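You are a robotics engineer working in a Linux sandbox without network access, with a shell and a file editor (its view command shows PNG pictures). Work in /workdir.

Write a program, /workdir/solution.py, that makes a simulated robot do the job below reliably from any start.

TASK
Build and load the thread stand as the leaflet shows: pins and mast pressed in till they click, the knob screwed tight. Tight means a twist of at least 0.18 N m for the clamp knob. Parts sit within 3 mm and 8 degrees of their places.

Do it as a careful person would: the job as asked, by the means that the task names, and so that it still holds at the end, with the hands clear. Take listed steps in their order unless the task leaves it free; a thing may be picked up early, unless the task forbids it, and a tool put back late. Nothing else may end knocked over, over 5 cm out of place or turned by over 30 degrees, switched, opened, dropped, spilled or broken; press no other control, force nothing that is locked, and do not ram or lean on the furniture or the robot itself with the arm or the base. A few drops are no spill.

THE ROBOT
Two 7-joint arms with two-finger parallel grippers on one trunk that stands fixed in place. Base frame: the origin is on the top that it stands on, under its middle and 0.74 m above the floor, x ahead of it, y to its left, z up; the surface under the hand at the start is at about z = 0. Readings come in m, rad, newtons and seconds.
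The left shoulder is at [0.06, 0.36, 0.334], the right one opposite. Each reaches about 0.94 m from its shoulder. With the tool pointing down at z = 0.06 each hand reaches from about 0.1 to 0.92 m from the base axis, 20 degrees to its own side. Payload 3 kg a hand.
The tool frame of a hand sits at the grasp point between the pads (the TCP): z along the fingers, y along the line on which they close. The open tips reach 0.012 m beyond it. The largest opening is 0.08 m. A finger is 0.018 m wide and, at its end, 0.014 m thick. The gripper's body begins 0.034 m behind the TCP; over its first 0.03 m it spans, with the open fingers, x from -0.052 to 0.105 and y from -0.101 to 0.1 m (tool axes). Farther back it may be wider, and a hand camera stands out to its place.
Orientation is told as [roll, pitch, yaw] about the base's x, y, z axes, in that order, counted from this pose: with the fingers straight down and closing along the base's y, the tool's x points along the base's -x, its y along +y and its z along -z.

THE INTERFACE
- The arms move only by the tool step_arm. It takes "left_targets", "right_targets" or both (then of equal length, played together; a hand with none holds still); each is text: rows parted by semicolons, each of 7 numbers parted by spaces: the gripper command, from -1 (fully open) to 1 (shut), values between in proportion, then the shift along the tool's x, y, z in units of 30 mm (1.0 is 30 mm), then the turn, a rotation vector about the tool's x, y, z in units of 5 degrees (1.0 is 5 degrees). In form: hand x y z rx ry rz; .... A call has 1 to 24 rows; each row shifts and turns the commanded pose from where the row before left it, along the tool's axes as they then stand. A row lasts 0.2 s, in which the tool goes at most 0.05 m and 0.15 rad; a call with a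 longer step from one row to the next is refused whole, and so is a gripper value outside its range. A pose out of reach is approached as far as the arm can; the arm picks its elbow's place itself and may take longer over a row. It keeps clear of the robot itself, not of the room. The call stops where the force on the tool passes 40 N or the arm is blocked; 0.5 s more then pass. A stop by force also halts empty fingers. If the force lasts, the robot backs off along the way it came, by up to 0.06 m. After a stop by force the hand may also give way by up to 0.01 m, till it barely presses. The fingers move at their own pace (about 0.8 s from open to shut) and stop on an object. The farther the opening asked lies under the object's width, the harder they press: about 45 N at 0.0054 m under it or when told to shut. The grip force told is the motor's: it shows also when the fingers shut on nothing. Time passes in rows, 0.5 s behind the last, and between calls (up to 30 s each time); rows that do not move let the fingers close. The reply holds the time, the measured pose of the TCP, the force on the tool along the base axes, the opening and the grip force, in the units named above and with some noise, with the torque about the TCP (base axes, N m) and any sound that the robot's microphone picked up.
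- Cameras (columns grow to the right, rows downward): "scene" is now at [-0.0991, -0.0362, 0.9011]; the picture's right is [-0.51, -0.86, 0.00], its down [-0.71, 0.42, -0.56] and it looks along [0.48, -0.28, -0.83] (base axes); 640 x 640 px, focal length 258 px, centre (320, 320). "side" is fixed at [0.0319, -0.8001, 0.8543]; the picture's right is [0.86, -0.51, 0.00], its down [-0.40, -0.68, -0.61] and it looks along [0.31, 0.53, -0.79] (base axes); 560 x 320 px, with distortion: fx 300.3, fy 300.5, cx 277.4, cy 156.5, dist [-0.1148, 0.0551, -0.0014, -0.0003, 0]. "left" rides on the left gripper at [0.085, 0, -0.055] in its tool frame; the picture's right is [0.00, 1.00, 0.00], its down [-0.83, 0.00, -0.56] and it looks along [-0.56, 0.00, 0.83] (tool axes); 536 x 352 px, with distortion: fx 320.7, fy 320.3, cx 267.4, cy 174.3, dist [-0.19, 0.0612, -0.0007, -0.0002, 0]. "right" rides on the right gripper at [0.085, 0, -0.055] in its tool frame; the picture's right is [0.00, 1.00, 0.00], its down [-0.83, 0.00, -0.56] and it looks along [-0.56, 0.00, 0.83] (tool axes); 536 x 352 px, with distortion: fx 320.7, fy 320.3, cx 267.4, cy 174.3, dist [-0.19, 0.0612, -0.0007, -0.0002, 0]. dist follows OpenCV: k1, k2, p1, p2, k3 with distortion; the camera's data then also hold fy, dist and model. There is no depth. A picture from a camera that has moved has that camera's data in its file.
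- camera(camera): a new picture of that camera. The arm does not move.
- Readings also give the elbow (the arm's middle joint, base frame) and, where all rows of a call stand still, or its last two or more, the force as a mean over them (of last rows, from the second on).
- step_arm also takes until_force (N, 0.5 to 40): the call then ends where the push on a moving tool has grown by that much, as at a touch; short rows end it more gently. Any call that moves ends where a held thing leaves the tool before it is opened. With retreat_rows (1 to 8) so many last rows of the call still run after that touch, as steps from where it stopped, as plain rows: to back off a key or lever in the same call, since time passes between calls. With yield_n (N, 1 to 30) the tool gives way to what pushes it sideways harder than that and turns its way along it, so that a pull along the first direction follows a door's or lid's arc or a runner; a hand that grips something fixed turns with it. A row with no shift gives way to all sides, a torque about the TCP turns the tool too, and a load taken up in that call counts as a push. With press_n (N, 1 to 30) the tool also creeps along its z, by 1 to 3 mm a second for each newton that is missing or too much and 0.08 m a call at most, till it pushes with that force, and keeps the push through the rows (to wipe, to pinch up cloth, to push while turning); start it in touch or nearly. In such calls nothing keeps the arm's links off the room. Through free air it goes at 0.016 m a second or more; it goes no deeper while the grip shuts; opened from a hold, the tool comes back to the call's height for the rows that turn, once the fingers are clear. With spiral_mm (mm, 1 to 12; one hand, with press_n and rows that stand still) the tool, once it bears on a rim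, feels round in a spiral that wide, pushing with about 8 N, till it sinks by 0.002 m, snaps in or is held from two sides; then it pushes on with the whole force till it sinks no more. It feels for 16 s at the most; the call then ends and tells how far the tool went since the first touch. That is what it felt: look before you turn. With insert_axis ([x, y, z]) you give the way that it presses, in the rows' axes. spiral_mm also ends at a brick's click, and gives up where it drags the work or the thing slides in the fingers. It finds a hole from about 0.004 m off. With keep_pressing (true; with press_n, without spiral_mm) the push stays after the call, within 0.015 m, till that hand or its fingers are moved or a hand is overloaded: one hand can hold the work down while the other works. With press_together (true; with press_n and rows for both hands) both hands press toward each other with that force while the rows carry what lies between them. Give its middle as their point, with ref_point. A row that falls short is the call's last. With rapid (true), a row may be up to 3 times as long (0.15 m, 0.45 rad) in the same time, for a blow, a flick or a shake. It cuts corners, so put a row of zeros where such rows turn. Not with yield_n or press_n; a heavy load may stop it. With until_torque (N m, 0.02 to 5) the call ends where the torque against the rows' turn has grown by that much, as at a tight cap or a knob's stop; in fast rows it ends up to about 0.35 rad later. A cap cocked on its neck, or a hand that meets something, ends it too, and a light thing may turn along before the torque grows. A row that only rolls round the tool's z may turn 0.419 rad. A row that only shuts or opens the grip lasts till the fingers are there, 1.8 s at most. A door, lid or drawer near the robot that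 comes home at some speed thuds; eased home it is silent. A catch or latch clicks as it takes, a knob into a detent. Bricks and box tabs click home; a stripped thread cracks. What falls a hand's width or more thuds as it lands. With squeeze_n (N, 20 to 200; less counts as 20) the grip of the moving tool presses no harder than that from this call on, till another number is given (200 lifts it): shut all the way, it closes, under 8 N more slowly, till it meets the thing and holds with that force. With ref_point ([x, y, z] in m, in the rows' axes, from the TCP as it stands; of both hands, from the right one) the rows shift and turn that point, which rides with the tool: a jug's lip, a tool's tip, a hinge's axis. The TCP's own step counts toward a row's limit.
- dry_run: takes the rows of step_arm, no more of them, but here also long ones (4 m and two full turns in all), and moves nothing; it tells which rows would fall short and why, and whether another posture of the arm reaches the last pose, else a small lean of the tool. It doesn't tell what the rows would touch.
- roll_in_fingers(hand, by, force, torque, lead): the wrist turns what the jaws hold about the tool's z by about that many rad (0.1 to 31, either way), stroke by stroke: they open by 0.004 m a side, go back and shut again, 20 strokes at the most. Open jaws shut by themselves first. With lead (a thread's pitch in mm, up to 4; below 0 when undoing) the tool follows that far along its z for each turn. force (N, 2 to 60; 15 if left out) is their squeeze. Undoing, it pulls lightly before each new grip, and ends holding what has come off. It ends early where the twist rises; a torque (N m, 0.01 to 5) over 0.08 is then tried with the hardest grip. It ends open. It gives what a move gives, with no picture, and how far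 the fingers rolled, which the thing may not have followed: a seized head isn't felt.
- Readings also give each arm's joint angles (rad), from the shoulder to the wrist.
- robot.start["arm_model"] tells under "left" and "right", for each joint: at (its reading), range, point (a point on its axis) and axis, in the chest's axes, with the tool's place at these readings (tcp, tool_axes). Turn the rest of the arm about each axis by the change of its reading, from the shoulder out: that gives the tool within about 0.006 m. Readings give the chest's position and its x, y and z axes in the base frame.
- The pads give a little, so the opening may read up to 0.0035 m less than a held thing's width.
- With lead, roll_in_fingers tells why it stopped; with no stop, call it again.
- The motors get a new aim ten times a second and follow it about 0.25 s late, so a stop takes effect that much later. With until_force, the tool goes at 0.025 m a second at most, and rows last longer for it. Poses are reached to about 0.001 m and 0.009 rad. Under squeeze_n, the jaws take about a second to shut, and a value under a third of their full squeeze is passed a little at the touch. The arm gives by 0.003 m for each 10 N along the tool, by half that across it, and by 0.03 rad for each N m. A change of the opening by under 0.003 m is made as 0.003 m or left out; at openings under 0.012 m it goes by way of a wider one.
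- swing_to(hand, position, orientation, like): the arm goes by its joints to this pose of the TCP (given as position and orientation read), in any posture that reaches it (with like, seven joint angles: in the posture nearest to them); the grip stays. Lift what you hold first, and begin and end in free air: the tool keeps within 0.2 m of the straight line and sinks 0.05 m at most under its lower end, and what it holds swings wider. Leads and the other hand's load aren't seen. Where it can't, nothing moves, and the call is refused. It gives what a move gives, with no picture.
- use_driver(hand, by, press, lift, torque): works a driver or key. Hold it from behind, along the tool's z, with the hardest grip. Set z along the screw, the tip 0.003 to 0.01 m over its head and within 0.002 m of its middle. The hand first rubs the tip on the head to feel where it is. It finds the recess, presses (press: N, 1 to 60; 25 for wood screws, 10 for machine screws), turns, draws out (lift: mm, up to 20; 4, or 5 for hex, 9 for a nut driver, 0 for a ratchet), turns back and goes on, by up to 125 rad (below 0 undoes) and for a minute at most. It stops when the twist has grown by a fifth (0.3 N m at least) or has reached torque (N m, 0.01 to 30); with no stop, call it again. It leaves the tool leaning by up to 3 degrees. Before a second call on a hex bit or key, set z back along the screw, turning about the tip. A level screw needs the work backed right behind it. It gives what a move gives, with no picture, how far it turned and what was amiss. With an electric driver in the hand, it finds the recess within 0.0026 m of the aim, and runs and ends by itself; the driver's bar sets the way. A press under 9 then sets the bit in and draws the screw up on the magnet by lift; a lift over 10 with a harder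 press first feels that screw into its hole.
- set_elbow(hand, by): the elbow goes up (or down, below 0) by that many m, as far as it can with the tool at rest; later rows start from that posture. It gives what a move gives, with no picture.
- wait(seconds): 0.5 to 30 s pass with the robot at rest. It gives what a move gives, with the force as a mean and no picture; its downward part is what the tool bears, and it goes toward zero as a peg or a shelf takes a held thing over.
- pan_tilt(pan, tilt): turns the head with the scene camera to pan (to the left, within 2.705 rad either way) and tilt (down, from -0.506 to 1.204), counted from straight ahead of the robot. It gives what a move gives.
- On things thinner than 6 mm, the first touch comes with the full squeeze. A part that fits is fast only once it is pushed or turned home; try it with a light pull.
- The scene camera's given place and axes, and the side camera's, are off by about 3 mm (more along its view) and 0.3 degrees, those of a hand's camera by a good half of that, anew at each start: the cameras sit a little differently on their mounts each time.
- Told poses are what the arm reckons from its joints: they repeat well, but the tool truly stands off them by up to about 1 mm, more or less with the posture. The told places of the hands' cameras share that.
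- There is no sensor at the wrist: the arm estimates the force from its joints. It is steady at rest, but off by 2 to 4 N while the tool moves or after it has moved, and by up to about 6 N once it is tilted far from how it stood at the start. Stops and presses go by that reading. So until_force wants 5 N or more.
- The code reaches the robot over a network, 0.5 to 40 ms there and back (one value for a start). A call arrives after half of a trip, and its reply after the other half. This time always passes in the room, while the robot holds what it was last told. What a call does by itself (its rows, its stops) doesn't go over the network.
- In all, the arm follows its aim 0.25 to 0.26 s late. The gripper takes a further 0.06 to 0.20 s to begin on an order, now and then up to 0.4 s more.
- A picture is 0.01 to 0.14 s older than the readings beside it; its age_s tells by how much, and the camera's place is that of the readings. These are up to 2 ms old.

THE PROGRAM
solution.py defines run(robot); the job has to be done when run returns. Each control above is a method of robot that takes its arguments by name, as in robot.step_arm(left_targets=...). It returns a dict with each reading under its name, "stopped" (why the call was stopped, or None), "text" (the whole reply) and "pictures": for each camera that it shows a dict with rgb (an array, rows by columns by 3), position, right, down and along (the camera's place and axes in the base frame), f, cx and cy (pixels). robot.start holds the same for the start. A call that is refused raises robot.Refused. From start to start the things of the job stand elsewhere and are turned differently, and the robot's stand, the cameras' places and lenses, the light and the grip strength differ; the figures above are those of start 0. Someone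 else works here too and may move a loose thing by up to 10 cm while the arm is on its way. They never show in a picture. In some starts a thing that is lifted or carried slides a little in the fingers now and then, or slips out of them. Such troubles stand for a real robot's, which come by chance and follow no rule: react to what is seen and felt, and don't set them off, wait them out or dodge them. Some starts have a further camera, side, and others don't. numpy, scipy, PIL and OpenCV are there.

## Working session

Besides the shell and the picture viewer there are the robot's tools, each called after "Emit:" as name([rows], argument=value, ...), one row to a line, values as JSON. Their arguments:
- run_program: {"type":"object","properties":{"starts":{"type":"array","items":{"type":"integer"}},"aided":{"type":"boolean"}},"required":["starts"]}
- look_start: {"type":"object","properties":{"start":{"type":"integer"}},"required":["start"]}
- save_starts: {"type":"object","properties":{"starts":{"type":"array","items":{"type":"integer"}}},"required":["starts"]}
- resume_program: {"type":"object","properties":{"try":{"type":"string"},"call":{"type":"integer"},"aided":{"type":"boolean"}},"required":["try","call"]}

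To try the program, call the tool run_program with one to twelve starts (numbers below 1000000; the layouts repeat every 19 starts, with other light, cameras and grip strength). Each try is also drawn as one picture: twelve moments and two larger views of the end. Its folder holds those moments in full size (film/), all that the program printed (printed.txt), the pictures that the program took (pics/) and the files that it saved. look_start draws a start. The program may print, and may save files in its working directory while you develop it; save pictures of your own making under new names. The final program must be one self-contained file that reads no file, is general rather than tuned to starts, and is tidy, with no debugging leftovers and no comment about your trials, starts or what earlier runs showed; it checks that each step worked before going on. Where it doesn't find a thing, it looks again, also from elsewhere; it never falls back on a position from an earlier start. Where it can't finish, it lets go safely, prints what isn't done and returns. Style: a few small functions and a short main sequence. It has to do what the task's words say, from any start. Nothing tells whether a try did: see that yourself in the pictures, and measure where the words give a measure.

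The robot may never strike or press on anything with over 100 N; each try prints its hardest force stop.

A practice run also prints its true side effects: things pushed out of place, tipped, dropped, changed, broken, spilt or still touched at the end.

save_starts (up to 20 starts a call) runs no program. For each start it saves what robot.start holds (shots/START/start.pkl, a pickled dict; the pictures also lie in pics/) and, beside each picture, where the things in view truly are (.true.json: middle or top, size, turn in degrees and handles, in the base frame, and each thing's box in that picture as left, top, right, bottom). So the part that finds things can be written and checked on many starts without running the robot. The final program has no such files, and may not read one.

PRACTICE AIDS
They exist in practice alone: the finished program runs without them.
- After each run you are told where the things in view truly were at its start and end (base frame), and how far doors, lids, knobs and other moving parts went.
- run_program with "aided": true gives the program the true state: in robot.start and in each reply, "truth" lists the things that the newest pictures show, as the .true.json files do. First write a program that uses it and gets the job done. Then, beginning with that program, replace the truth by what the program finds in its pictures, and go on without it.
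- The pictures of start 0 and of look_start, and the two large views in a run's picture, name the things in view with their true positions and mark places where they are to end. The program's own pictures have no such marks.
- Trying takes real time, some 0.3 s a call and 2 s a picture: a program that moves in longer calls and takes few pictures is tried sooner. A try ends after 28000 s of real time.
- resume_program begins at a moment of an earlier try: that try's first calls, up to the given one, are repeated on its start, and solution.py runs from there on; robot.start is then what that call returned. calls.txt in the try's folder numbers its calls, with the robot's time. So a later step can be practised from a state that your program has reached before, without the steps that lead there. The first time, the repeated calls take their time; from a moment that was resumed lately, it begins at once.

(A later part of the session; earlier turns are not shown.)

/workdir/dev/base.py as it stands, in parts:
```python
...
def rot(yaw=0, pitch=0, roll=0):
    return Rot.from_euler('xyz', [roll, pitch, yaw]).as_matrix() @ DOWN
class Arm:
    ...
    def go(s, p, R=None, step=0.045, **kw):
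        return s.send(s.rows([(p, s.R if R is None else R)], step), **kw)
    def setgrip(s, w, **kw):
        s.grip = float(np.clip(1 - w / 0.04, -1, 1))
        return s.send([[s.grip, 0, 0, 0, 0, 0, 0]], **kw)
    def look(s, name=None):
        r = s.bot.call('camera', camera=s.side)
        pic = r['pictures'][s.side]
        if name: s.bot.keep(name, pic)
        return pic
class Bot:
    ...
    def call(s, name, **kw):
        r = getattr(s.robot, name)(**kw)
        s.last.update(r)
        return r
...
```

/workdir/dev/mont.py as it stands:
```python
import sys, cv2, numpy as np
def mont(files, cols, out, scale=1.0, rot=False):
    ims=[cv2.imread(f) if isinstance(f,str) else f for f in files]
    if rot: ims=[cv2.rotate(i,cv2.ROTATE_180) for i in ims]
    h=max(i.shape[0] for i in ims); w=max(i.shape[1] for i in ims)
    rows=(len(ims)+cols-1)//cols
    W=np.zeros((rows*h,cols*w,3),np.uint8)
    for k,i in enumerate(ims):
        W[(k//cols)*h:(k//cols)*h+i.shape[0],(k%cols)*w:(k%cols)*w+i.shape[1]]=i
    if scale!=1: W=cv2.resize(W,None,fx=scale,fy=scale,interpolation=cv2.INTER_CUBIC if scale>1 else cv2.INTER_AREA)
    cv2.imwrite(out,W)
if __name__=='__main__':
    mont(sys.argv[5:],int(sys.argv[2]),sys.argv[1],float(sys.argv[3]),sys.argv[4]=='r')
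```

View /workdir/v/a.png

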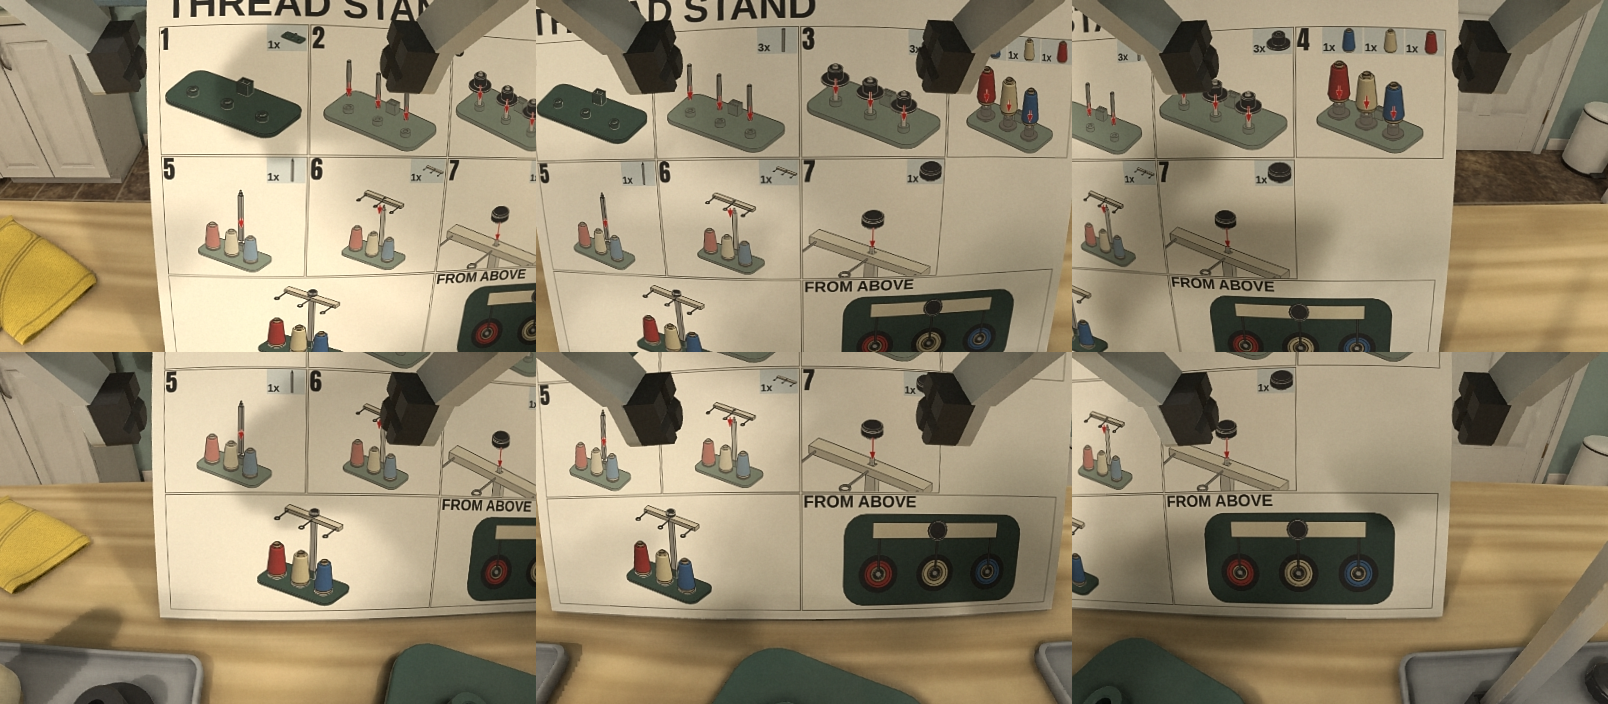

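```bash
cd /workdir; cat >> dev/base.py <<'EOF'
CAM_P = np.array([0.085, 0, -0.055]); CAM_Z = np.array([-0.5628, 0, 0.8266])
def view(arm, target, dist, yaw, pitch, name, roll=0):
    R = rot(yaw, pitch, roll)
    p = np.array(target) - R @ (CAM_Z * dist + CAM_P)
    r = arm.go(p, R)
    print(name, 'tcp', p.round(3), arm.p, r['stopped'])
    return arm.look(name)
EOF
cat > dev/e1.py <<'EOF'
def run(robot):
    b = Bot(robot)
    L, R = b.L, b.R
    print([ (t['name'],t['centre']) for t in robot.start['truth'] if 'mast' in t['name']])
    r = b.call('wait', seconds=2)
    print([ (t['name'],t['centre']) for t in r['truth'] if 'mast' in t['name']])
    R.go(R.p + [0, 0, 0.1]); 
    L.go(L.p + [0, 0, 0.05])
    R.go([0.35, -0.45, 0.40], rot(0))
    L.go([0.35, 0.04, 0.35], rot(0, 0.3))
    view(L, [0.33, 0.042, 0.01], 0.22, 0, 0.595, 'b0')
    view(L, [0.33, 0.042, 0.02], 0.15, 0, 0.595, 'b1')
    view(L, [0.33, 0.042, 0.02], 0.16, 0, 0.0, 'b2')
    view(L, [0.33, 0.042, 0.02], 0.17, -1.1, -0.3, 'b3')
    L.go([0.35, 0.1, 0.25], rot(0, 0.3))
    view(L, [0.325, 0.28, 0.02], 0.26, 0, 0.595, 'c0')
    view(L, [0.325, 0.28, 0.08], 0.16, 0, 0.595, 'c1')
    view(L, [0.325, 0.236, 0.02], 0.22, 0.8, 0.0, 'c2')
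    L.go([0.35, 0.35, 0.35], rot(0, 0))
    view(R, [0.3, -0.27, 0.02], 0.26, 0, 0.595, 'p0')
    view(R, [0.27, -0.28, 0.02], 0.19, 0, 0.595, 'p1')
    R.go([0.27, -0.35, 0.25], rot(1.57, 0))
    view(R, [0.27, -0.25, 0.03], 0.2, 1.57, 0, 'p2')
    R.go([0.4, -0.4, 0.3], rot(1.57, 0))
    view(R, [0.42, -0.21, 0.21], 0.16, 1.57, -0.4, 'p3')
    view(R, [0.42, -0.21, 0.1], 0.25, 1.57, -0.4, 'p4')
    view(R, [0.42, -0.28, 0.02], 0.16, 1.57, -0.2, 'p5')
    print(b.last['text'])
EOF
cat dev/base.py dev/e1.py > solution.py
```

```text
(no output)
```

Emit:
run_program(starts=[15], aided=true)

```text
start 15: the program ran to its end; ended at 37 s after 35 calls; force stops 0; side effects: none; picture: runs/003_start15/film.png
truly, at the start (base frame, m): thread stand base middle [0.33, 0.042, 0.019], turned 156.0 degrees; cone holder middle [0.235, 0.236, 0.019], turned -90.0 degrees; red thread cone middle [0.325, 0.324, 0.052], turned -90.0 degrees; cone holder middle [0.325, 0.236, 0.019], turned -90.0 degrees; cream thread cone middle [0.415, 0.324, 0.052], turned -90.0 degrees; cone holder middle [0.415, 0.236, 0.019], turned -90.0 degrees; blue thread cone middle [0.235, 0.324, 0.052], turned -90.0 degrees; thread guide middle [0.29, -0.278, 0.019], turned -180.0 degrees; spool pin middle [0.23, -0.205, 0.05], turned -90.0 degrees; spool pin middle [0.29, -0.205, 0.05], turned -90.0 degrees; spool pin middle [0.35, -0.205, 0.05], turned -90.0 degrees; guide mast middle [0.42, -0.205, 0.115], turned -90.0 degrees; clamp knob middle [0.43, -0.295, 0.013], turned -90.0 degrees; thread stand leaflet middle [0.595, 0.015, 0.133], turned -90.0 degrees; pin tray middle [0.325, -0.25, 0.013], turned -90.0 degrees; cone tray middle [0.325, 0.28, 0.006], turned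 -90.0 degrees
truly, at the end (base frame, m): thread stand base middle [0.33, 0.042, 0.019], turned 156.0 degrees; cone holder middle [0.235, 0.236, 0.019], turned -90.0 degrees; red thread cone middle [0.325, 0.324, 0.052], turned -90.0 degrees; cone holder middle [0.325, 0.236, 0.019], turned -90.0 degrees; cream thread cone middle [0.415, 0.324, 0.052], turned -90.0 degrees; cone holder middle [0.415, 0.236, 0.019], turned -90.0 degrees; blue thread cone middle [0.235, 0.324, 0.052], turned -90.0 degrees; thread guide middle [0.29, -0.278, 0.019], turned -180.0 degrees; spool pin middle [0.23, -0.205, 0.05], turned -90.0 degrees; spool pin middle [0.29, -0.205, 0.05], turned -90.0 degrees; spool pin middle [0.35, -0.205, 0.05], turned -90.0 degrees; guide mast middle [0.42, -0.205, 0.115], turned -90.0 degrees; clamp knob middle [0.43, -0.295, 0.013], turned -90.0 degrees; pin tray middle [0.325, -0.25, 0.013], turned -90.0 degrees; teal towel middle [0.293, -0.513, 0.02], its own corners [[0.214, -0.53, 0.003], [0.319, -0.437, 0.004], [0.429, -0.537, 0.003], [0.23, -0.612, 0.005]], 31% lying open; cone tray middle [0.325, 0.28, 0.006], turned -90.0 degrees
[('guide mast', [0.42, -0.205, 0.115])]
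[('guide mast', [0.42, -0.205, 0.115])]
b0 tcp [0.369 0.042 0.137] [0.3694 0.0406 0.1363] None
b1 tcp [0.369 0.042 0.077] [0.3688 0.0429 0.0775] None
b2 tcp [0.325 0.042 0.097] [0.3251 0.0415 0.0976] None
b3 tcp [0.314 0.074 0.099] [0.314  0.0736 0.0988] None
c0 tcp [0.364 0.28  0.187] [0.3638 0.2815 0.1874] None
c1 tcp [0.364 0.28  0.147] [0.3637 0.2799 0.1464] None
c2 tcp [0.298 0.208 0.147] [0.2988 0.2074 0.1466] None
p0 tcp [ 0.339 -0.27   0.187] [ 0.3391 -0.2699  0.1864] None
p1 tcp [ 0.309 -0.28   0.117] [ 0.3095 -0.2808  0.1176] None
p2 tcp [ 0.27  -0.278  0.14 ] [ 0.2744 -0.3405  0.2334] None
p3 tcp [ 0.42  -0.245  0.279] [ 0.4203 -0.2444  0.2777] None
p4 tcp [ 0.42  -0.32   0.218] [ 0.4198 -0.3201  0.2173] None
p5 tcp [ 0.42  -0.3    0.095] [ 0.4206 -0.3006  0.0954] None
taken
```

```bash
cd /workdir; d=runs/003_start15; python3 dev/mont.py v/a.png 2 1.6 n $d/b[0-3].png $d/c[01].png;  python3 dev/mont.py v/b.png 2 1.6 n $d/c2.png $d/p[01345].png
```

```text
(no output)
```

View /workdir/v/a.png

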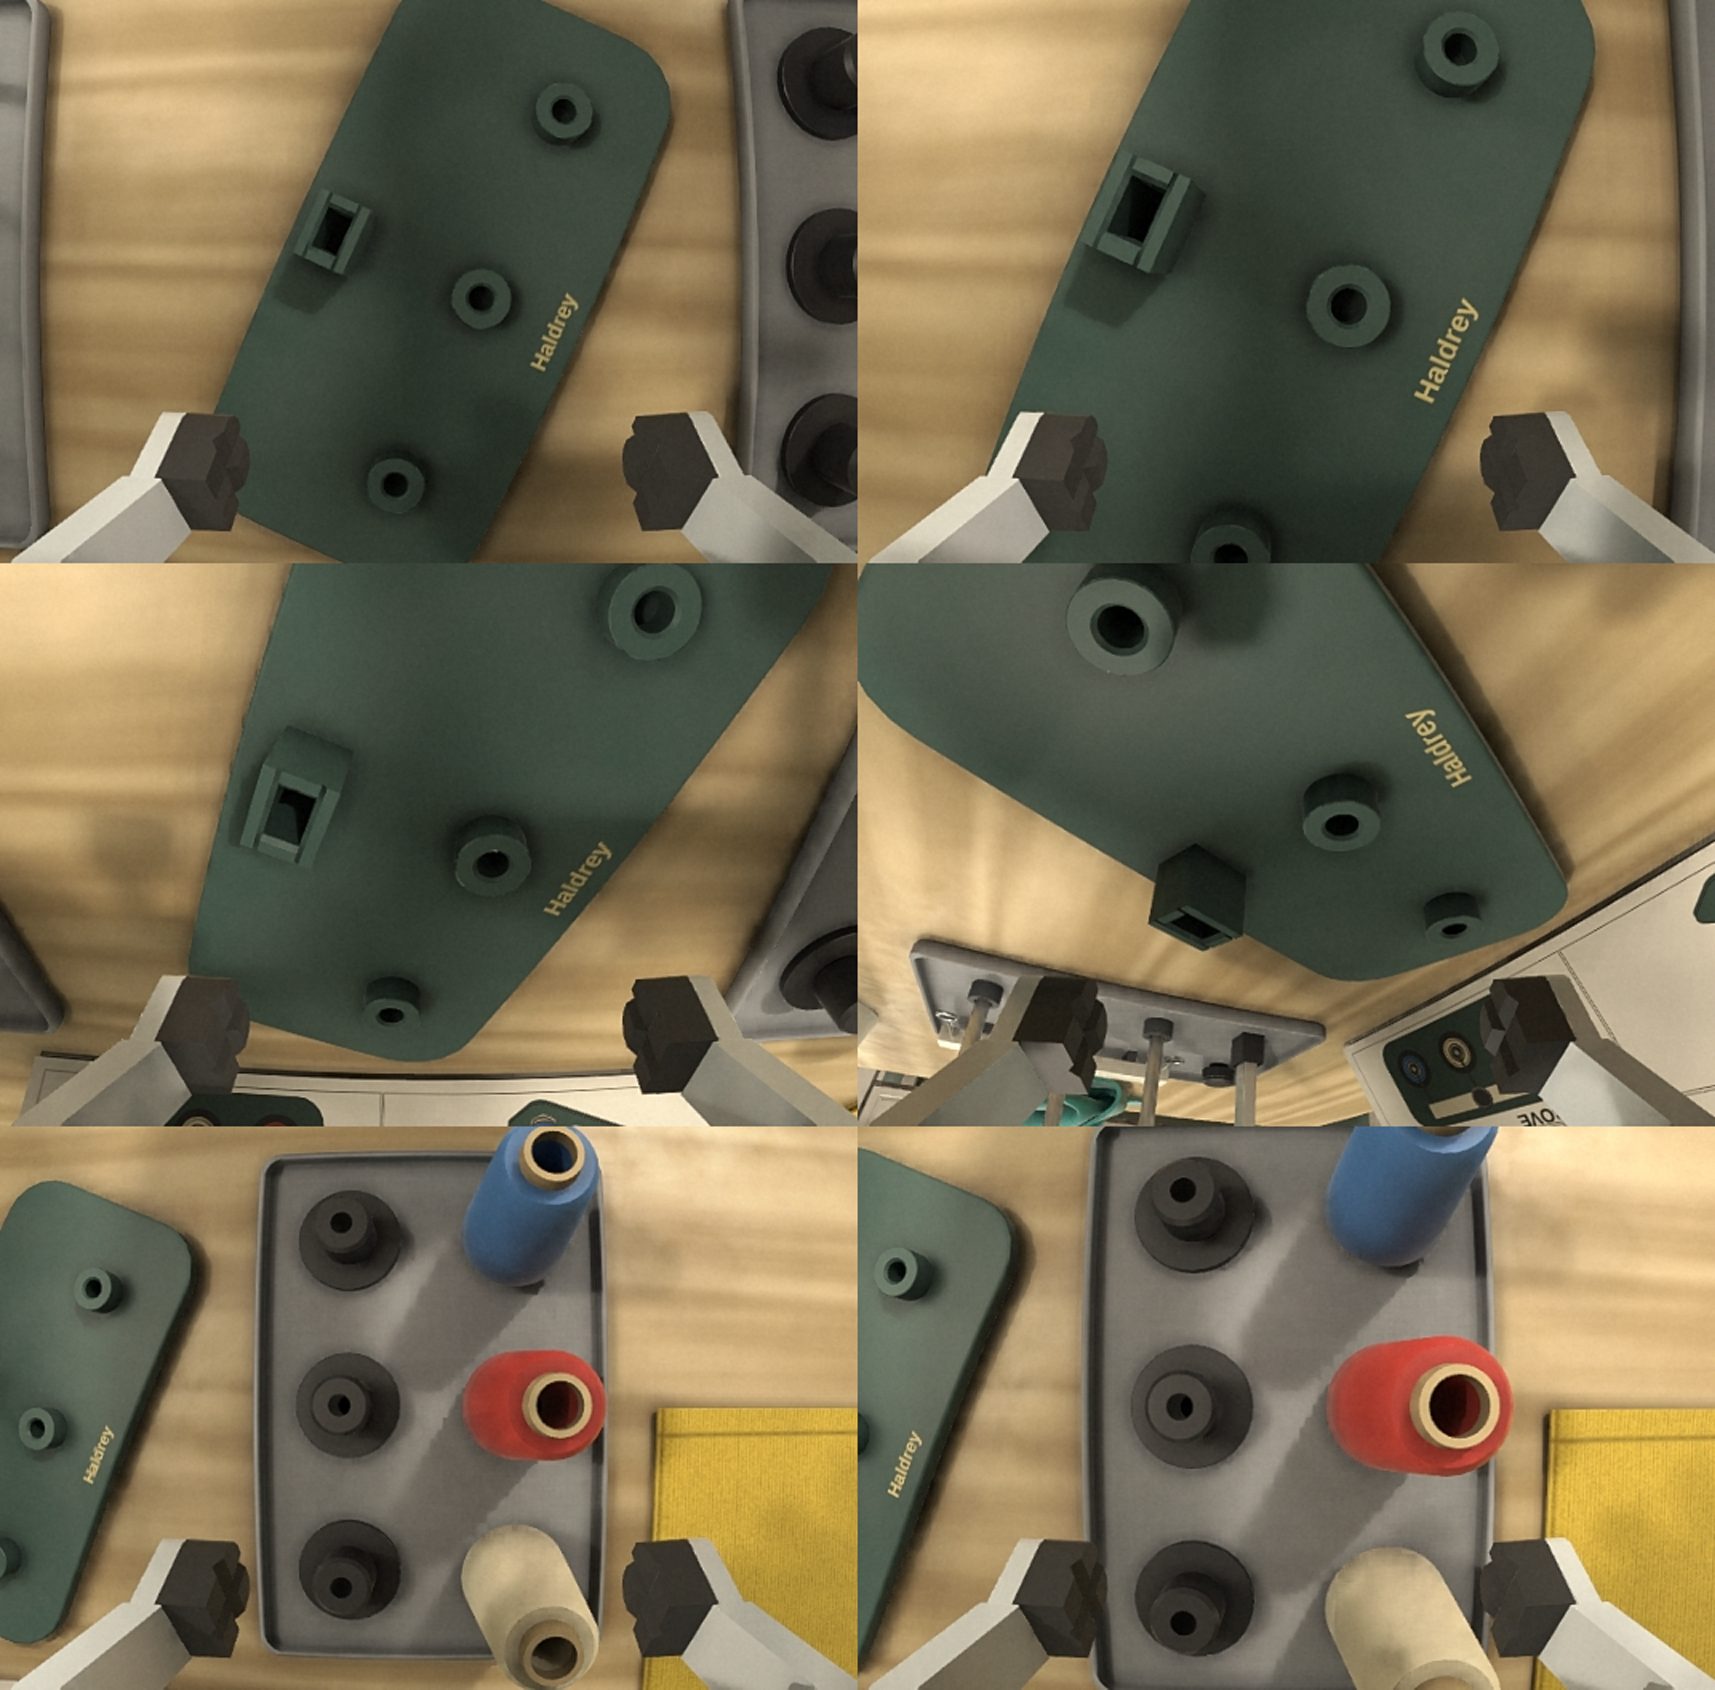

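View /workdir/v/b.png

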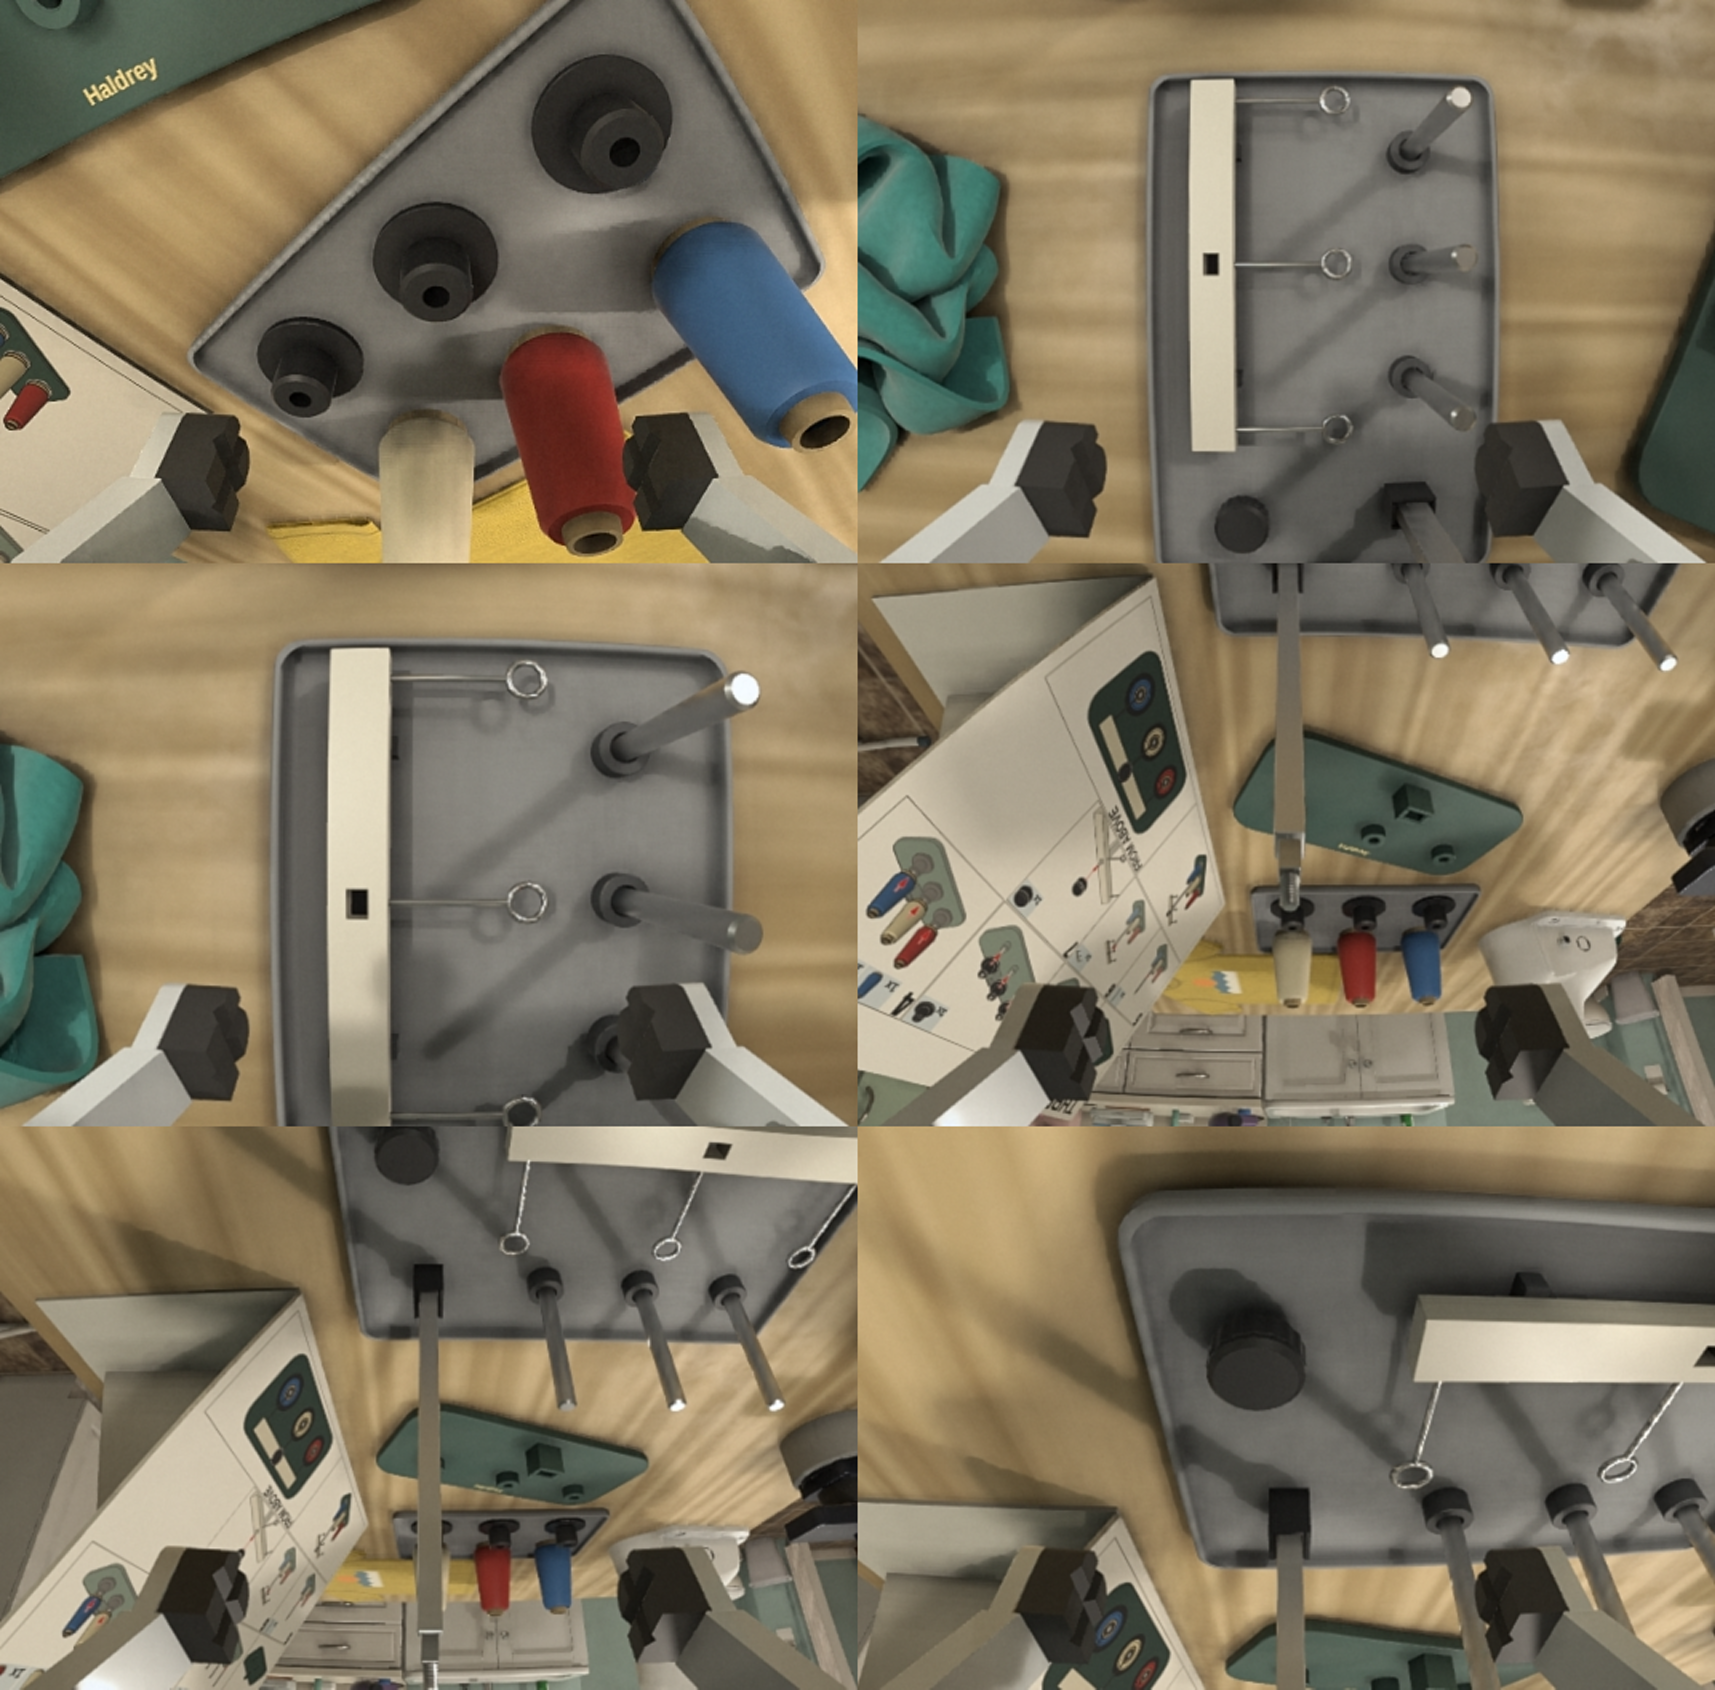

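```bash
cd /workdir; cat > dev/vis.py <<'EOF'
import numpy as np, cv2, pickle, json
def load(f): return pickle.load(open(f,'rb'))
def axes(pic): return np.array([pic['right'], pic['down'], pic['along']], float)
def project(pic, P):
    q = (np.asarray(P, float) - pic['position']) @ axes(pic).T
    x, y = q[..., 0] / q[..., 2], q[..., 1] / q[..., 2]
    k1, k2, p1, p2, k3 = pic.get('dist', np.zeros(5))
    r2 = x * x + y * y
    g = 1 + r2 * (k1 + r2 * (k2 + r2 * k3))
    xd = x * g + 2 * p1 * x * y + p2 * (r2 + 2 * x * x)
    yd = y * g + p1 * (r2 + 2 * y * y) + 2 * p2 * x * y
    return np.stack([pic['f'] * xd + pic['cx'], pic.get('fy', pic['f']) * yd + pic['cy']], -1)
def ray(pic, uv):
    K = np.array([[pic['f'], 0, pic['cx']], [0, pic.get('fy', pic['f']), pic['cy']], [0, 0, 1]])
    uv = np.asarray(uv, float)
    n = cv2.undistortPointsIter(uv.reshape(-1, 1, 2), K, np.array(pic.get('dist', np.zeros(5)),float), None, None, (3, 30, 1e-9)).reshape(-1, 2)
    d = np.c_[n, np.ones(len(n))] @ axes(pic)
    return (d / np.linalg.norm(d, axis=1, keepdims=True)).reshape(uv.shape[:-1] + (3,))
def onplane(pic, uv, z):
    d = ray(pic, uv)
    return pic['position'] + d * ((z - pic['position'][2]) / d[..., 2:3])
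def tri(obs):
    A = np.zeros((3, 3)); b = np.zeros(3)
    for pic, uv in obs:
        d = ray(pic, uv); M = np.eye(3) - np.outer(d, d)
        A += M; b += M @ pic['position']
    P = np.linalg.solve(A, b)
    return P, [np.round(project(p, P) - uv, 2) for p, uv in obs]
def plane_view(pic, o, ex, ey, w, h, res, grid=None):
    xs = (np.arange(int(w / res)) + .5) * res - w / 2; ys = h / 2 - (np.arange(int(h / res)) + .5) * res
    P = np.array(o) + xs[None, :, None] * np.array(ex) + ys[:, None, None] * np.array(ey)
    uv = (project(pic, P) - 0.0).astype(np.float32)
    im = cv2.remap(pic['rgb'], uv[..., 0], uv[..., 1], cv2.INTER_CUBIC)[:, :, ::-1].copy()
    if grid:
        ov = im.copy()
        for k in range(-100, 101):
            u = int(round((k * grid + w / 2) / res)); v = int(round((h / 2 - k * grid) / res))
            c = (0, 0, 255) if k == 0 else (255, 255, 0)
            cv2.line(ov, (u, 0), (u, im.shape[0]), c, 1); cv2.line(ov, (0, v), (im.shape[1], v), c, 1)
        im = cv2.addWeighted(im, .75, ov, .25, 0)
    return im
def gam(im, g=0.6): return (255 * (im / 255.) ** g).astype(np.uint8)
EOF
cat > dev/m1.py <<'EOF'
import sys; sys.path.insert(0,'dev')
from vis import *; from mont import mont
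d='runs/003_start15/'
P={n:load(d+n+'.pkl') for n in 'b0 b1 b2 b3 c0 c1 c2 p0 p1 p3 p4 p5'.split()}
def uv(x,y): return np.array([(x%857.6+.5)/1.6-.5,(y%563.2+.5)/1.6-.5])
a=np.radians(156); Rb=np.array([[np.cos(a),-np.sin(a),0],[np.sin(a),np.cos(a),0],[0,0,1]]); o=np.array([.33,.042,0])
def T(name,*obs,base=False):
    X,e=tri([(P[n],uv(x,y)) for n,x,y in obs])
    print(name,(X*1000).round(1), ((X-o)@Rb*1000).round(1) if base else '', np.abs(e).max())
T('mid',('b0',481,298),('b1',1348,305),('b2',491,864),('b3',1342,824),('c0',37,1429),base=True)
T('near',('b0',564,111),('b1',1459,47),('b2',655,608),('b3',1121,626),('c0',94,1288),base=True)
T('far',('b0',395,485),('b2',392,1014),('b3',1453,928),base=True)
T('sock',('b0',330,231),('b1',1136,211),('b2',289,817),('b3',1196,922),base=True)
T('holder top',('c0',339,1405),('c1',1180,1406),('c2',435,296))
T('holder top',('c0',341,1222),('c1',1183,1189),('c2',624,151))
T('cone top',('c0',559,1406),('c1',1456,1406),('c2',594,542))
T('pin top',('p0',1460,97),('p1',743,689),('p3',1668,662),('p4',775,1404))
T('guide hole',('p0',1211,264),('p1',357,903),('p4',717,1150))
T('eye',('p0',1336,263),('p1',527,902),('p4',667,1248),('p5',1618,1468))
T('eye',('p0',1337,428),('p1',523,1113),('p4',514,1243),('p5',1411,1474))
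T('knob',('p0',1241,526),('p4',406,1158),('p5',1256,1374))
T('sleeve',('p0',1409,153),('p1',620,747),('p4',727,1290))
ims=[]
ex,ey=Rb[:,0],Rb[:,1]
ims.append(gam(plane_view(P['b0'],o+[0,0,.010],ex,ey,.3,.16,.0003,.01)))
ims.append(gam(plane_view(P['p0'],[.29,-.278,.025],[1,0,0],[0,1,0],.3,.16,.0003,.01)))
mont(ims,1,'v/a.png')
EOF
python3 dev/m1.py
```

```text
mid [337.6  61.9  22.7] [  1.2 -21.2  22.7] 3.05
near [259.5  97.3  22.5] [ 86.9 -21.8  22.5] 5.77
far [415.6  26.6  22.2] [-84.5 -20.7  22.2] 1.05
sock [311.8   3.8  35.1] [ 1.  42.3 35.1] 2.38
holder top [324.3 238.   31.6]  0.48
holder top [232.6 238.1  31.8]  0.57
cone top [324.6 326.5 106.1]  1.43
pin top [ 232.1 -204.4   97.4]  1.39
guide hole [ 291.4 -306.1   27.3]  1.57
eye [ 291.1 -244.    21.5]  1.52
eye [ 375.4 -243.3   21.1]  1.72
knob [ 429.7 -293.2   21. ]  1.5
sleeve [ 231.3 -203.2   10.8]  1.61
```

View /workdir/v/a.png

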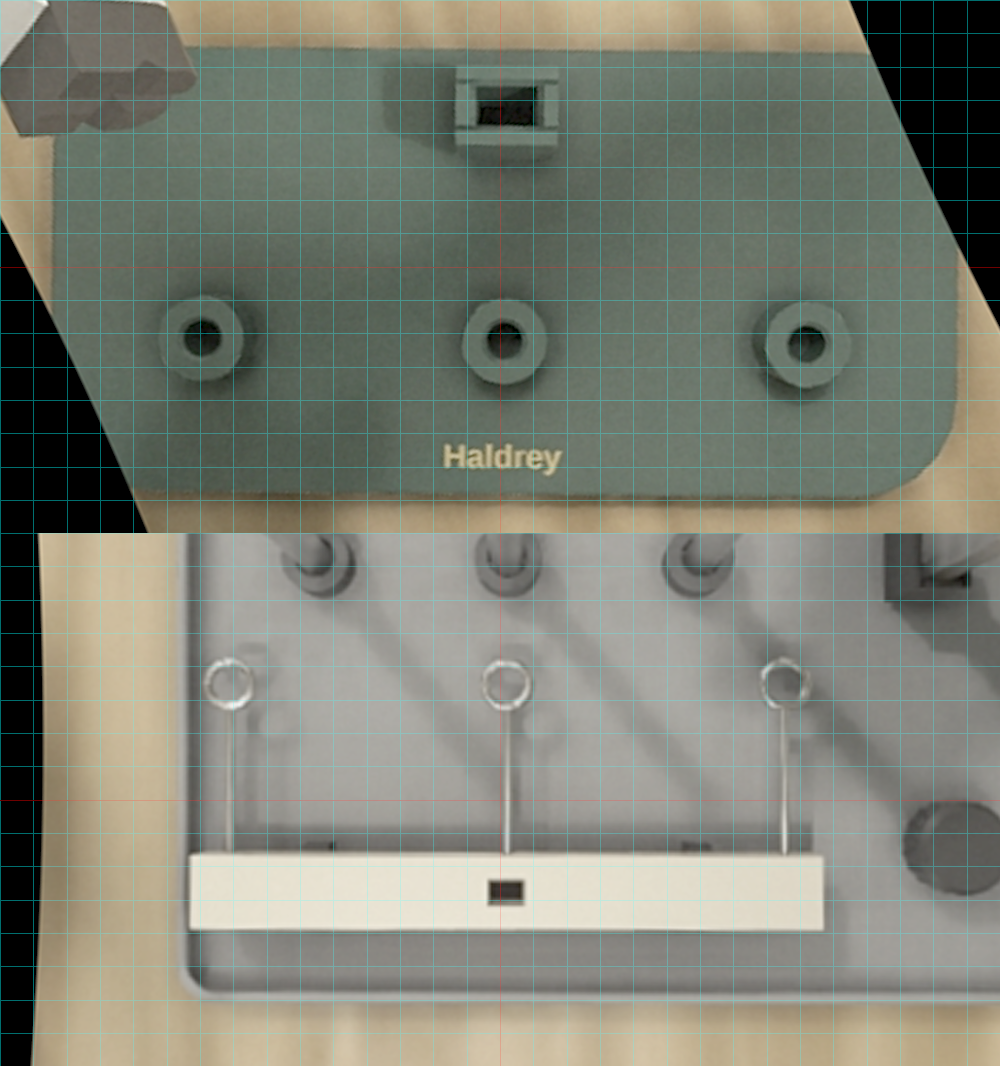

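```bash
cd /workdir; cat > dev/e1.py <<'EOF'
def dry(arm, pts):
    rows = arm.rows(pts, 10, 3.0)
    t = '; '.join(' '.join(f'{v:.5f}' for v in r) for r in rows)
    return arm.bot.robot.dry_run(**{arm.side + '_targets': t})
def run(robot):
    b = Bot(robot)
    L, R = b.L, b.R
    R.go(R.p + [0, 0, 0.1]); 
    L.go([0.4, 0.45, 0.35])
    R.go([0.40, -0.36, 0.30], rot(0))
    r = dry(R, [([0.4,-0.36,0.1], rot(0))]); print(r)
    for p, y, pi in (([0.23,-0.355,0.09],0,0),([0.23,-0.355,0.09],1.57,0),([0.23,-0.355,0.09],0,0.4),([0.23,-0.355,0.02],0,0),([0.23,-0.355,0.2],0,0),([0.28,-0.355,0.09],0,0),([0.28,-0.355,0.09],3.0,0),([0.23,-0.455,0.09],0,0),([0.23,-0.455,0.09],-1.57,0), ([0.2,0.05,0.25],0,0), ([0.2,0.05,0.25],1.57,0), ([0.2,0.05,0.25],-1.57,0)):
        r = dry(R, [([0.4,-0.36,0.3], rot(y,pi)), (p, rot(y,pi))]); print(p,y,pi,r['text'])
    R.go([0.40, -0.66, 0.40], rot(0))
    for p, y, pi in (([0.23,-0.355,0.09],0,0),([0.23,-0.455,0.09],0,0),([0.23,-0.455,0.15],0,0),([0.23,-0.455,0.09],-1.57,0),([0.35,-0.35,0.2],0,0)):
        r = dry(L, [([0.4,0,0.3], rot(y,pi)), (p, rot(y,pi))]); print('L',p,y,pi,r['text'])
EOF
cat dev/base.py dev/e1.py > solution.py
```

```text
(no output)
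```

Emit:
run_program(starts=[3])

```text
start 3: the program ran to its end; ended at 9 s after 22 calls; force stops 0; side effects: none; picture: runs/004_start3/film.png
truly, at the start (base frame, m): thread stand base middle [0.228, -0.142, 0.019], turned 71.0 degrees; cone holder middle [0.235, 0.086, 0.019], turned -90.0 degrees; red thread cone middle [0.325, 0.174, 0.052], turned -90.0 degrees; cone holder middle [0.403, 0.088, 0.019], turned 15.0 degrees; cream thread cone middle [0.415, 0.174, 0.052], turned -90.0 degrees; cone holder middle [0.41, -0.044, 0.015], turned 20.0 degrees; blue thread cone middle [0.235, 0.174, 0.052], turned -90.0 degrees; thread guide middle [0.266, -0.476, 0.017], turned -29.0 degrees; spool pin middle [0.23, -0.355, 0.05], turned -90.0 degrees; spool pin middle [0.29, -0.355, 0.05], turned -90.0 degrees; spool pin middle [0.35, -0.355, 0.05], turned -90.0 degrees; guide mast middle [0.42, -0.355, 0.115], turned -90.0 degrees; clamp knob middle [0.43, -0.445, 0.013], turned -90.0 degrees; thread stand leaflet middle [0.588, -0.204, 0.133], turned -90.0 degrees; pin tray middle [0.325, -0.4, 0.013], turned -90.0 degrees; cone tray middle [0.325, 0.13, 0.006], turned -90.0 degrees
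truly, at the end (base frame, m): thread stand base middle [0.228, -0.142, 0.019], turned 71.0 degrees; cone holder middle [0.235, 0.086, 0.019], turned -90.0 degrees; red thread cone middle [0.325, 0.174, 0.052], turned -90.0 degrees; cone holder middle [0.403, 0.088, 0.019], turned 15.0 degrees; cream thread cone middle [0.415, 0.174, 0.052], turned -90.0 degrees; cone holder middle [0.41, -0.044, 0.015], turned 20.0 degrees; blue thread cone middle [0.235, 0.174, 0.052], turned -90.0 degrees; thread guide middle [0.266, -0.476, 0.017], turned -29.0 degrees; spool pin middle [0.23, -0.355, 0.05], turned -90.0 degrees; spool pin middle [0.29, -0.355, 0.05], turned -90.0 degrees; spool pin middle [0.35, -0.355, 0.05], turned -90.0 degrees; guide mast middle [0.42, -0.355, 0.115], turned -90.0 degrees; clamp knob middle [0.43, -0.445, 0.013], turned -90.0 degrees; yellow t-shirt middle [0.508, 0.39, 0.002], its own corners (two of the hem, then the upper outer ends) [[0.326, 0.525, 0.002], [0.326, 0.256, 0.005], [0.596, 0.181, 0.003], [0.596, 0.599, 0.003]], the middle of its top edge [0.669, 0.39, 0.002], 100% lying open; teal towel middle [0.293, -0.663, 0.02], its own corners [[0.214, -0.68, 0.003], [0.319, -0.587, 0.004], [0.429, -0.687, 0.003], [0.23, -0.762, 0.005]], 31% lying open
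pose from here; it does with the tool turned by [-0.175, 0.192, 0.07] rad about the base axes)
[0.23, -0.355, 0.02] 0 0 right hand would fall short: row 2 (row 2: the arm would meet the robot's body; short by 0.183 m and 0.0 rad; no clear posture reaches the last pose from here; it does with the tool turned by [0.0, 0.524, 0.0] rad about the base axes)
[0.23, -0.355, 0.2] 0 0 right hand would fall short: row 2 (row 2: the arm would meet the robot's body; short by 0.08 m and 0.0 rad; no clear posture reaches the last pose from here; it does with the tool turned by [-0.367, 0.367, 0.0] rad about the base axes)
[0.28, -0.355, 0.09] 0 0 right hand would fall short: row 2 (row 2: the arm would meet the robot's body; short by 0.091 m and 0.0 rad; another posture of the arm reaches the last pose)
[0.28, -0.355, 0.09] 3.0 0 right hand would fall short: row 2 (row 2: the arm would meet the robot's body; short by 0.098 m and 0.0 rad; another posture of the arm reaches the last pose)
[0.23, -0.455, 0.09] 0 0 right hand would fall short: row 2 (row 2: the arm would meet the robot's body; short by 0.145 m and 0.0 rad; another posture of the arm reaches the last pose)
[0.23, -0.455, 0.09] -1.57 0 right hand would fall short: row 2 (row 2: the arm would meet the robot's body; short by 0.145 m and 0.0 rad; another posture of the arm reaches the last pose)
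[0.2, 0.05, 0.25] 0 0 every row is in reach
[0.2, 0.05, 0.25] 1.57 0 every row is in reach
[0.2, 0.05, 0.25] -1.57 0 right hand would fall short: row 2 (row 2: the arm would meet the robot's body; short by 0.011 m and 0.0 rad; another posture of the arm reaches the last pose)
L [0.23, -0.355, 0.09] 0 0 left hand would fall short: row 2 (row 2: the arm would meet the other arm; short by 0.062 m and 0.0 rad; no clear posture reaches the last pose from here; it does with the tool turned by [-0.367, 0.367, 0.0] rad about the base axes)
L [0.23, -0.455, 0.09] 0 0 left hand would fall short: row 2 (row 2: the arm would meet the other arm; short by 0.155 m and 0.0 rad; no clear posture reaches the last pose from here)
L [0.23, -0.455, 0.15] 0 0 left hand would fall short: row 2 (row 2: the arm would meet the other arm; short by 0.139 m and 0.0 rad; no clear posture reaches the last pose from here)
L [0.23, -0.455, 0.09] -1.57 0 left hand would fall short: row 2 (row 2: the arm would meet the other arm; short by 0.155 m and 0.0 rad; no clear posture reaches the last pose from here)
L [0.35, -0.35, 0.2] 0 0 every row is in reach
```

```bash
cd /workdir; head -5 runs/004_start3/printed.txt | cut -c1-600
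```

```text
{'stopped': None, 'text': 'every row is in reach', 'every row is in reach': '', 'pictures': {}}
[0.23, -0.355, 0.09] 0 0 right hand would fall short: row 2 (row 2: the arm would meet the robot's body; short by 0.142 m and 0.0 rad; no clear posture reaches the last pose from here; it does with the tool turned by [-0.192, 0.192, 0.0] rad about the base axes)
[0.23, -0.355, 0.09] 1.57 0 right hand would fall short: row 2 (row 2: the arm would meet the robot's body; short by 0.139 m and 0.0 rad; no clear posture reaches the last pose from here; it does with the tool turned by [0.0, 0.524, 0.0] rad about the base axes)
[0.23, -0.355, 0.09] 0 0.4 right hand would fall short: row 2 (row 2: the arm would meet the robot's body; short by 0.02 m and 0.0 rad; no clear posture reaches the last pose from here; it does with the tool turned by [-0.175, 0.192, 0.07] rad about the base axes)
[0.23, -0.355, 0.02] 0 0 right hand would fall short: row 2 (row 2: the arm would meet the robot's body; short by 0.183 m and 0.0 rad; no clear posture reaches the last pose from here; it does with the tool turned by [0.0, 0.524, 0.0] rad about the base axes)
```

View /workdir/runs/004_start3/film.png

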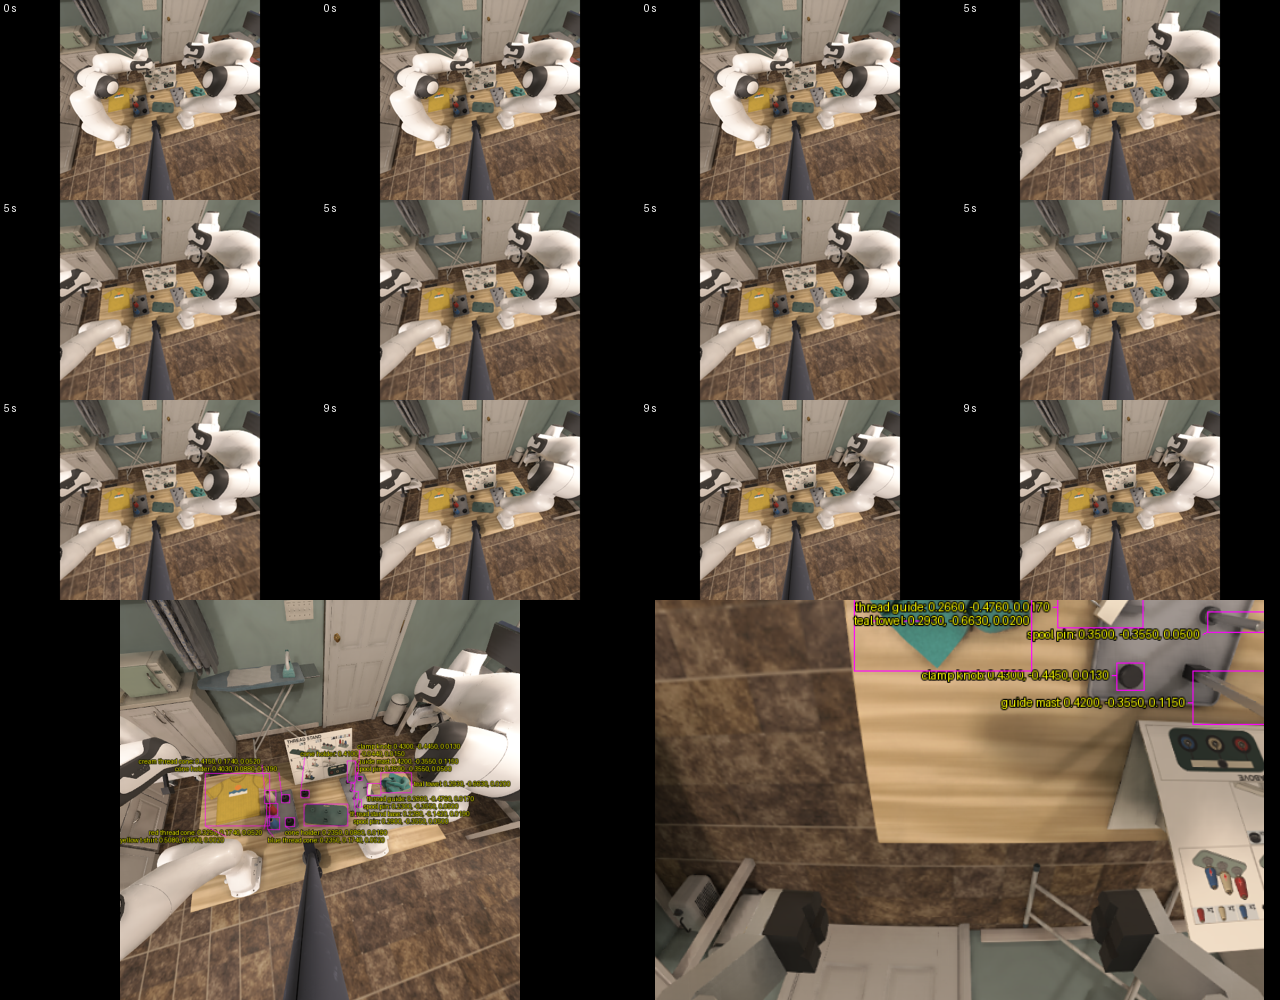

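```bash
cd /workdir; cat > dev/e1.py <<'EOF'
import re
def dry(arm, pts):
    rows = arm.rows(pts, 10, 3.0)
    t = '; '.join(' '.join(f'{v:.5f}' for v in r) for r in rows)
    return arm.bot.robot.dry_run(**{arm.side + '_targets': t})
def run(robot):
    b = Bot(robot)
    L, R = b.L, b.R
    R.go(R.p + [0, 0, 0.1]); 
    L.go([0.4, 0.45, 0.35])
    R.go([0.45, -0.36, 0.30], rot(0))
    for z in (0.02, 0.09, 0.17, 0.25):
        for yaw in (0, 1.57, -1.57, 3.0):
            out = []
            for lean in (0, 0.2, 0.4, 0.6, 0.8):
                Rr = Rot.from_rotvec([0, lean, 0]).as_matrix() @ rot(yaw)
                t = dry(R, [([0.45,-0.36,0.3], rot(yaw)), ([0.45,-0.36,z], Rr), ([0.10,-0.36,z], Rr)])['text']
                m = re.search(r'row 3: (.*?); short by ([\d.]+)', t)
                out.append(f"{0.04+float(m.group(2)):.3f}{'b' if 'body' in m.group(1) else 'j'}" if m else t[:60])
            print(z, yaw, out)
    R.go([0.36, -0.10, 0.36], rot(0))
    Rl = rot(-np.pi/2, -0.976)
    L.go([0.36, 0.30, 0.45], Rl)
    view(L, [0.33, -0.10, 0.42], 0.33, -np.pi/2, -0.976, 'g0')
    R.go([0.36, -0.10, 0.36], rot(np.pi/2)); L.look('g1')
    R.go([0.36, -0.10, 0.36], rot(-np.pi/2)); L.look('g2')
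    R.setgrip(0.03); L.look('g3')
    R.setgrip(0.08)
    R.go([0.36, -0.10, 0.36], rot(0.7))
    view(L, [0.36, -0.10, 0.36], 0.17, -np.pi/2, -0.976, 'g4')
    R.setgrip(0.01); R.look('g5')
EOF
cat dev/base.py dev/e1.py > solution.py
```

```text
(no output)
```

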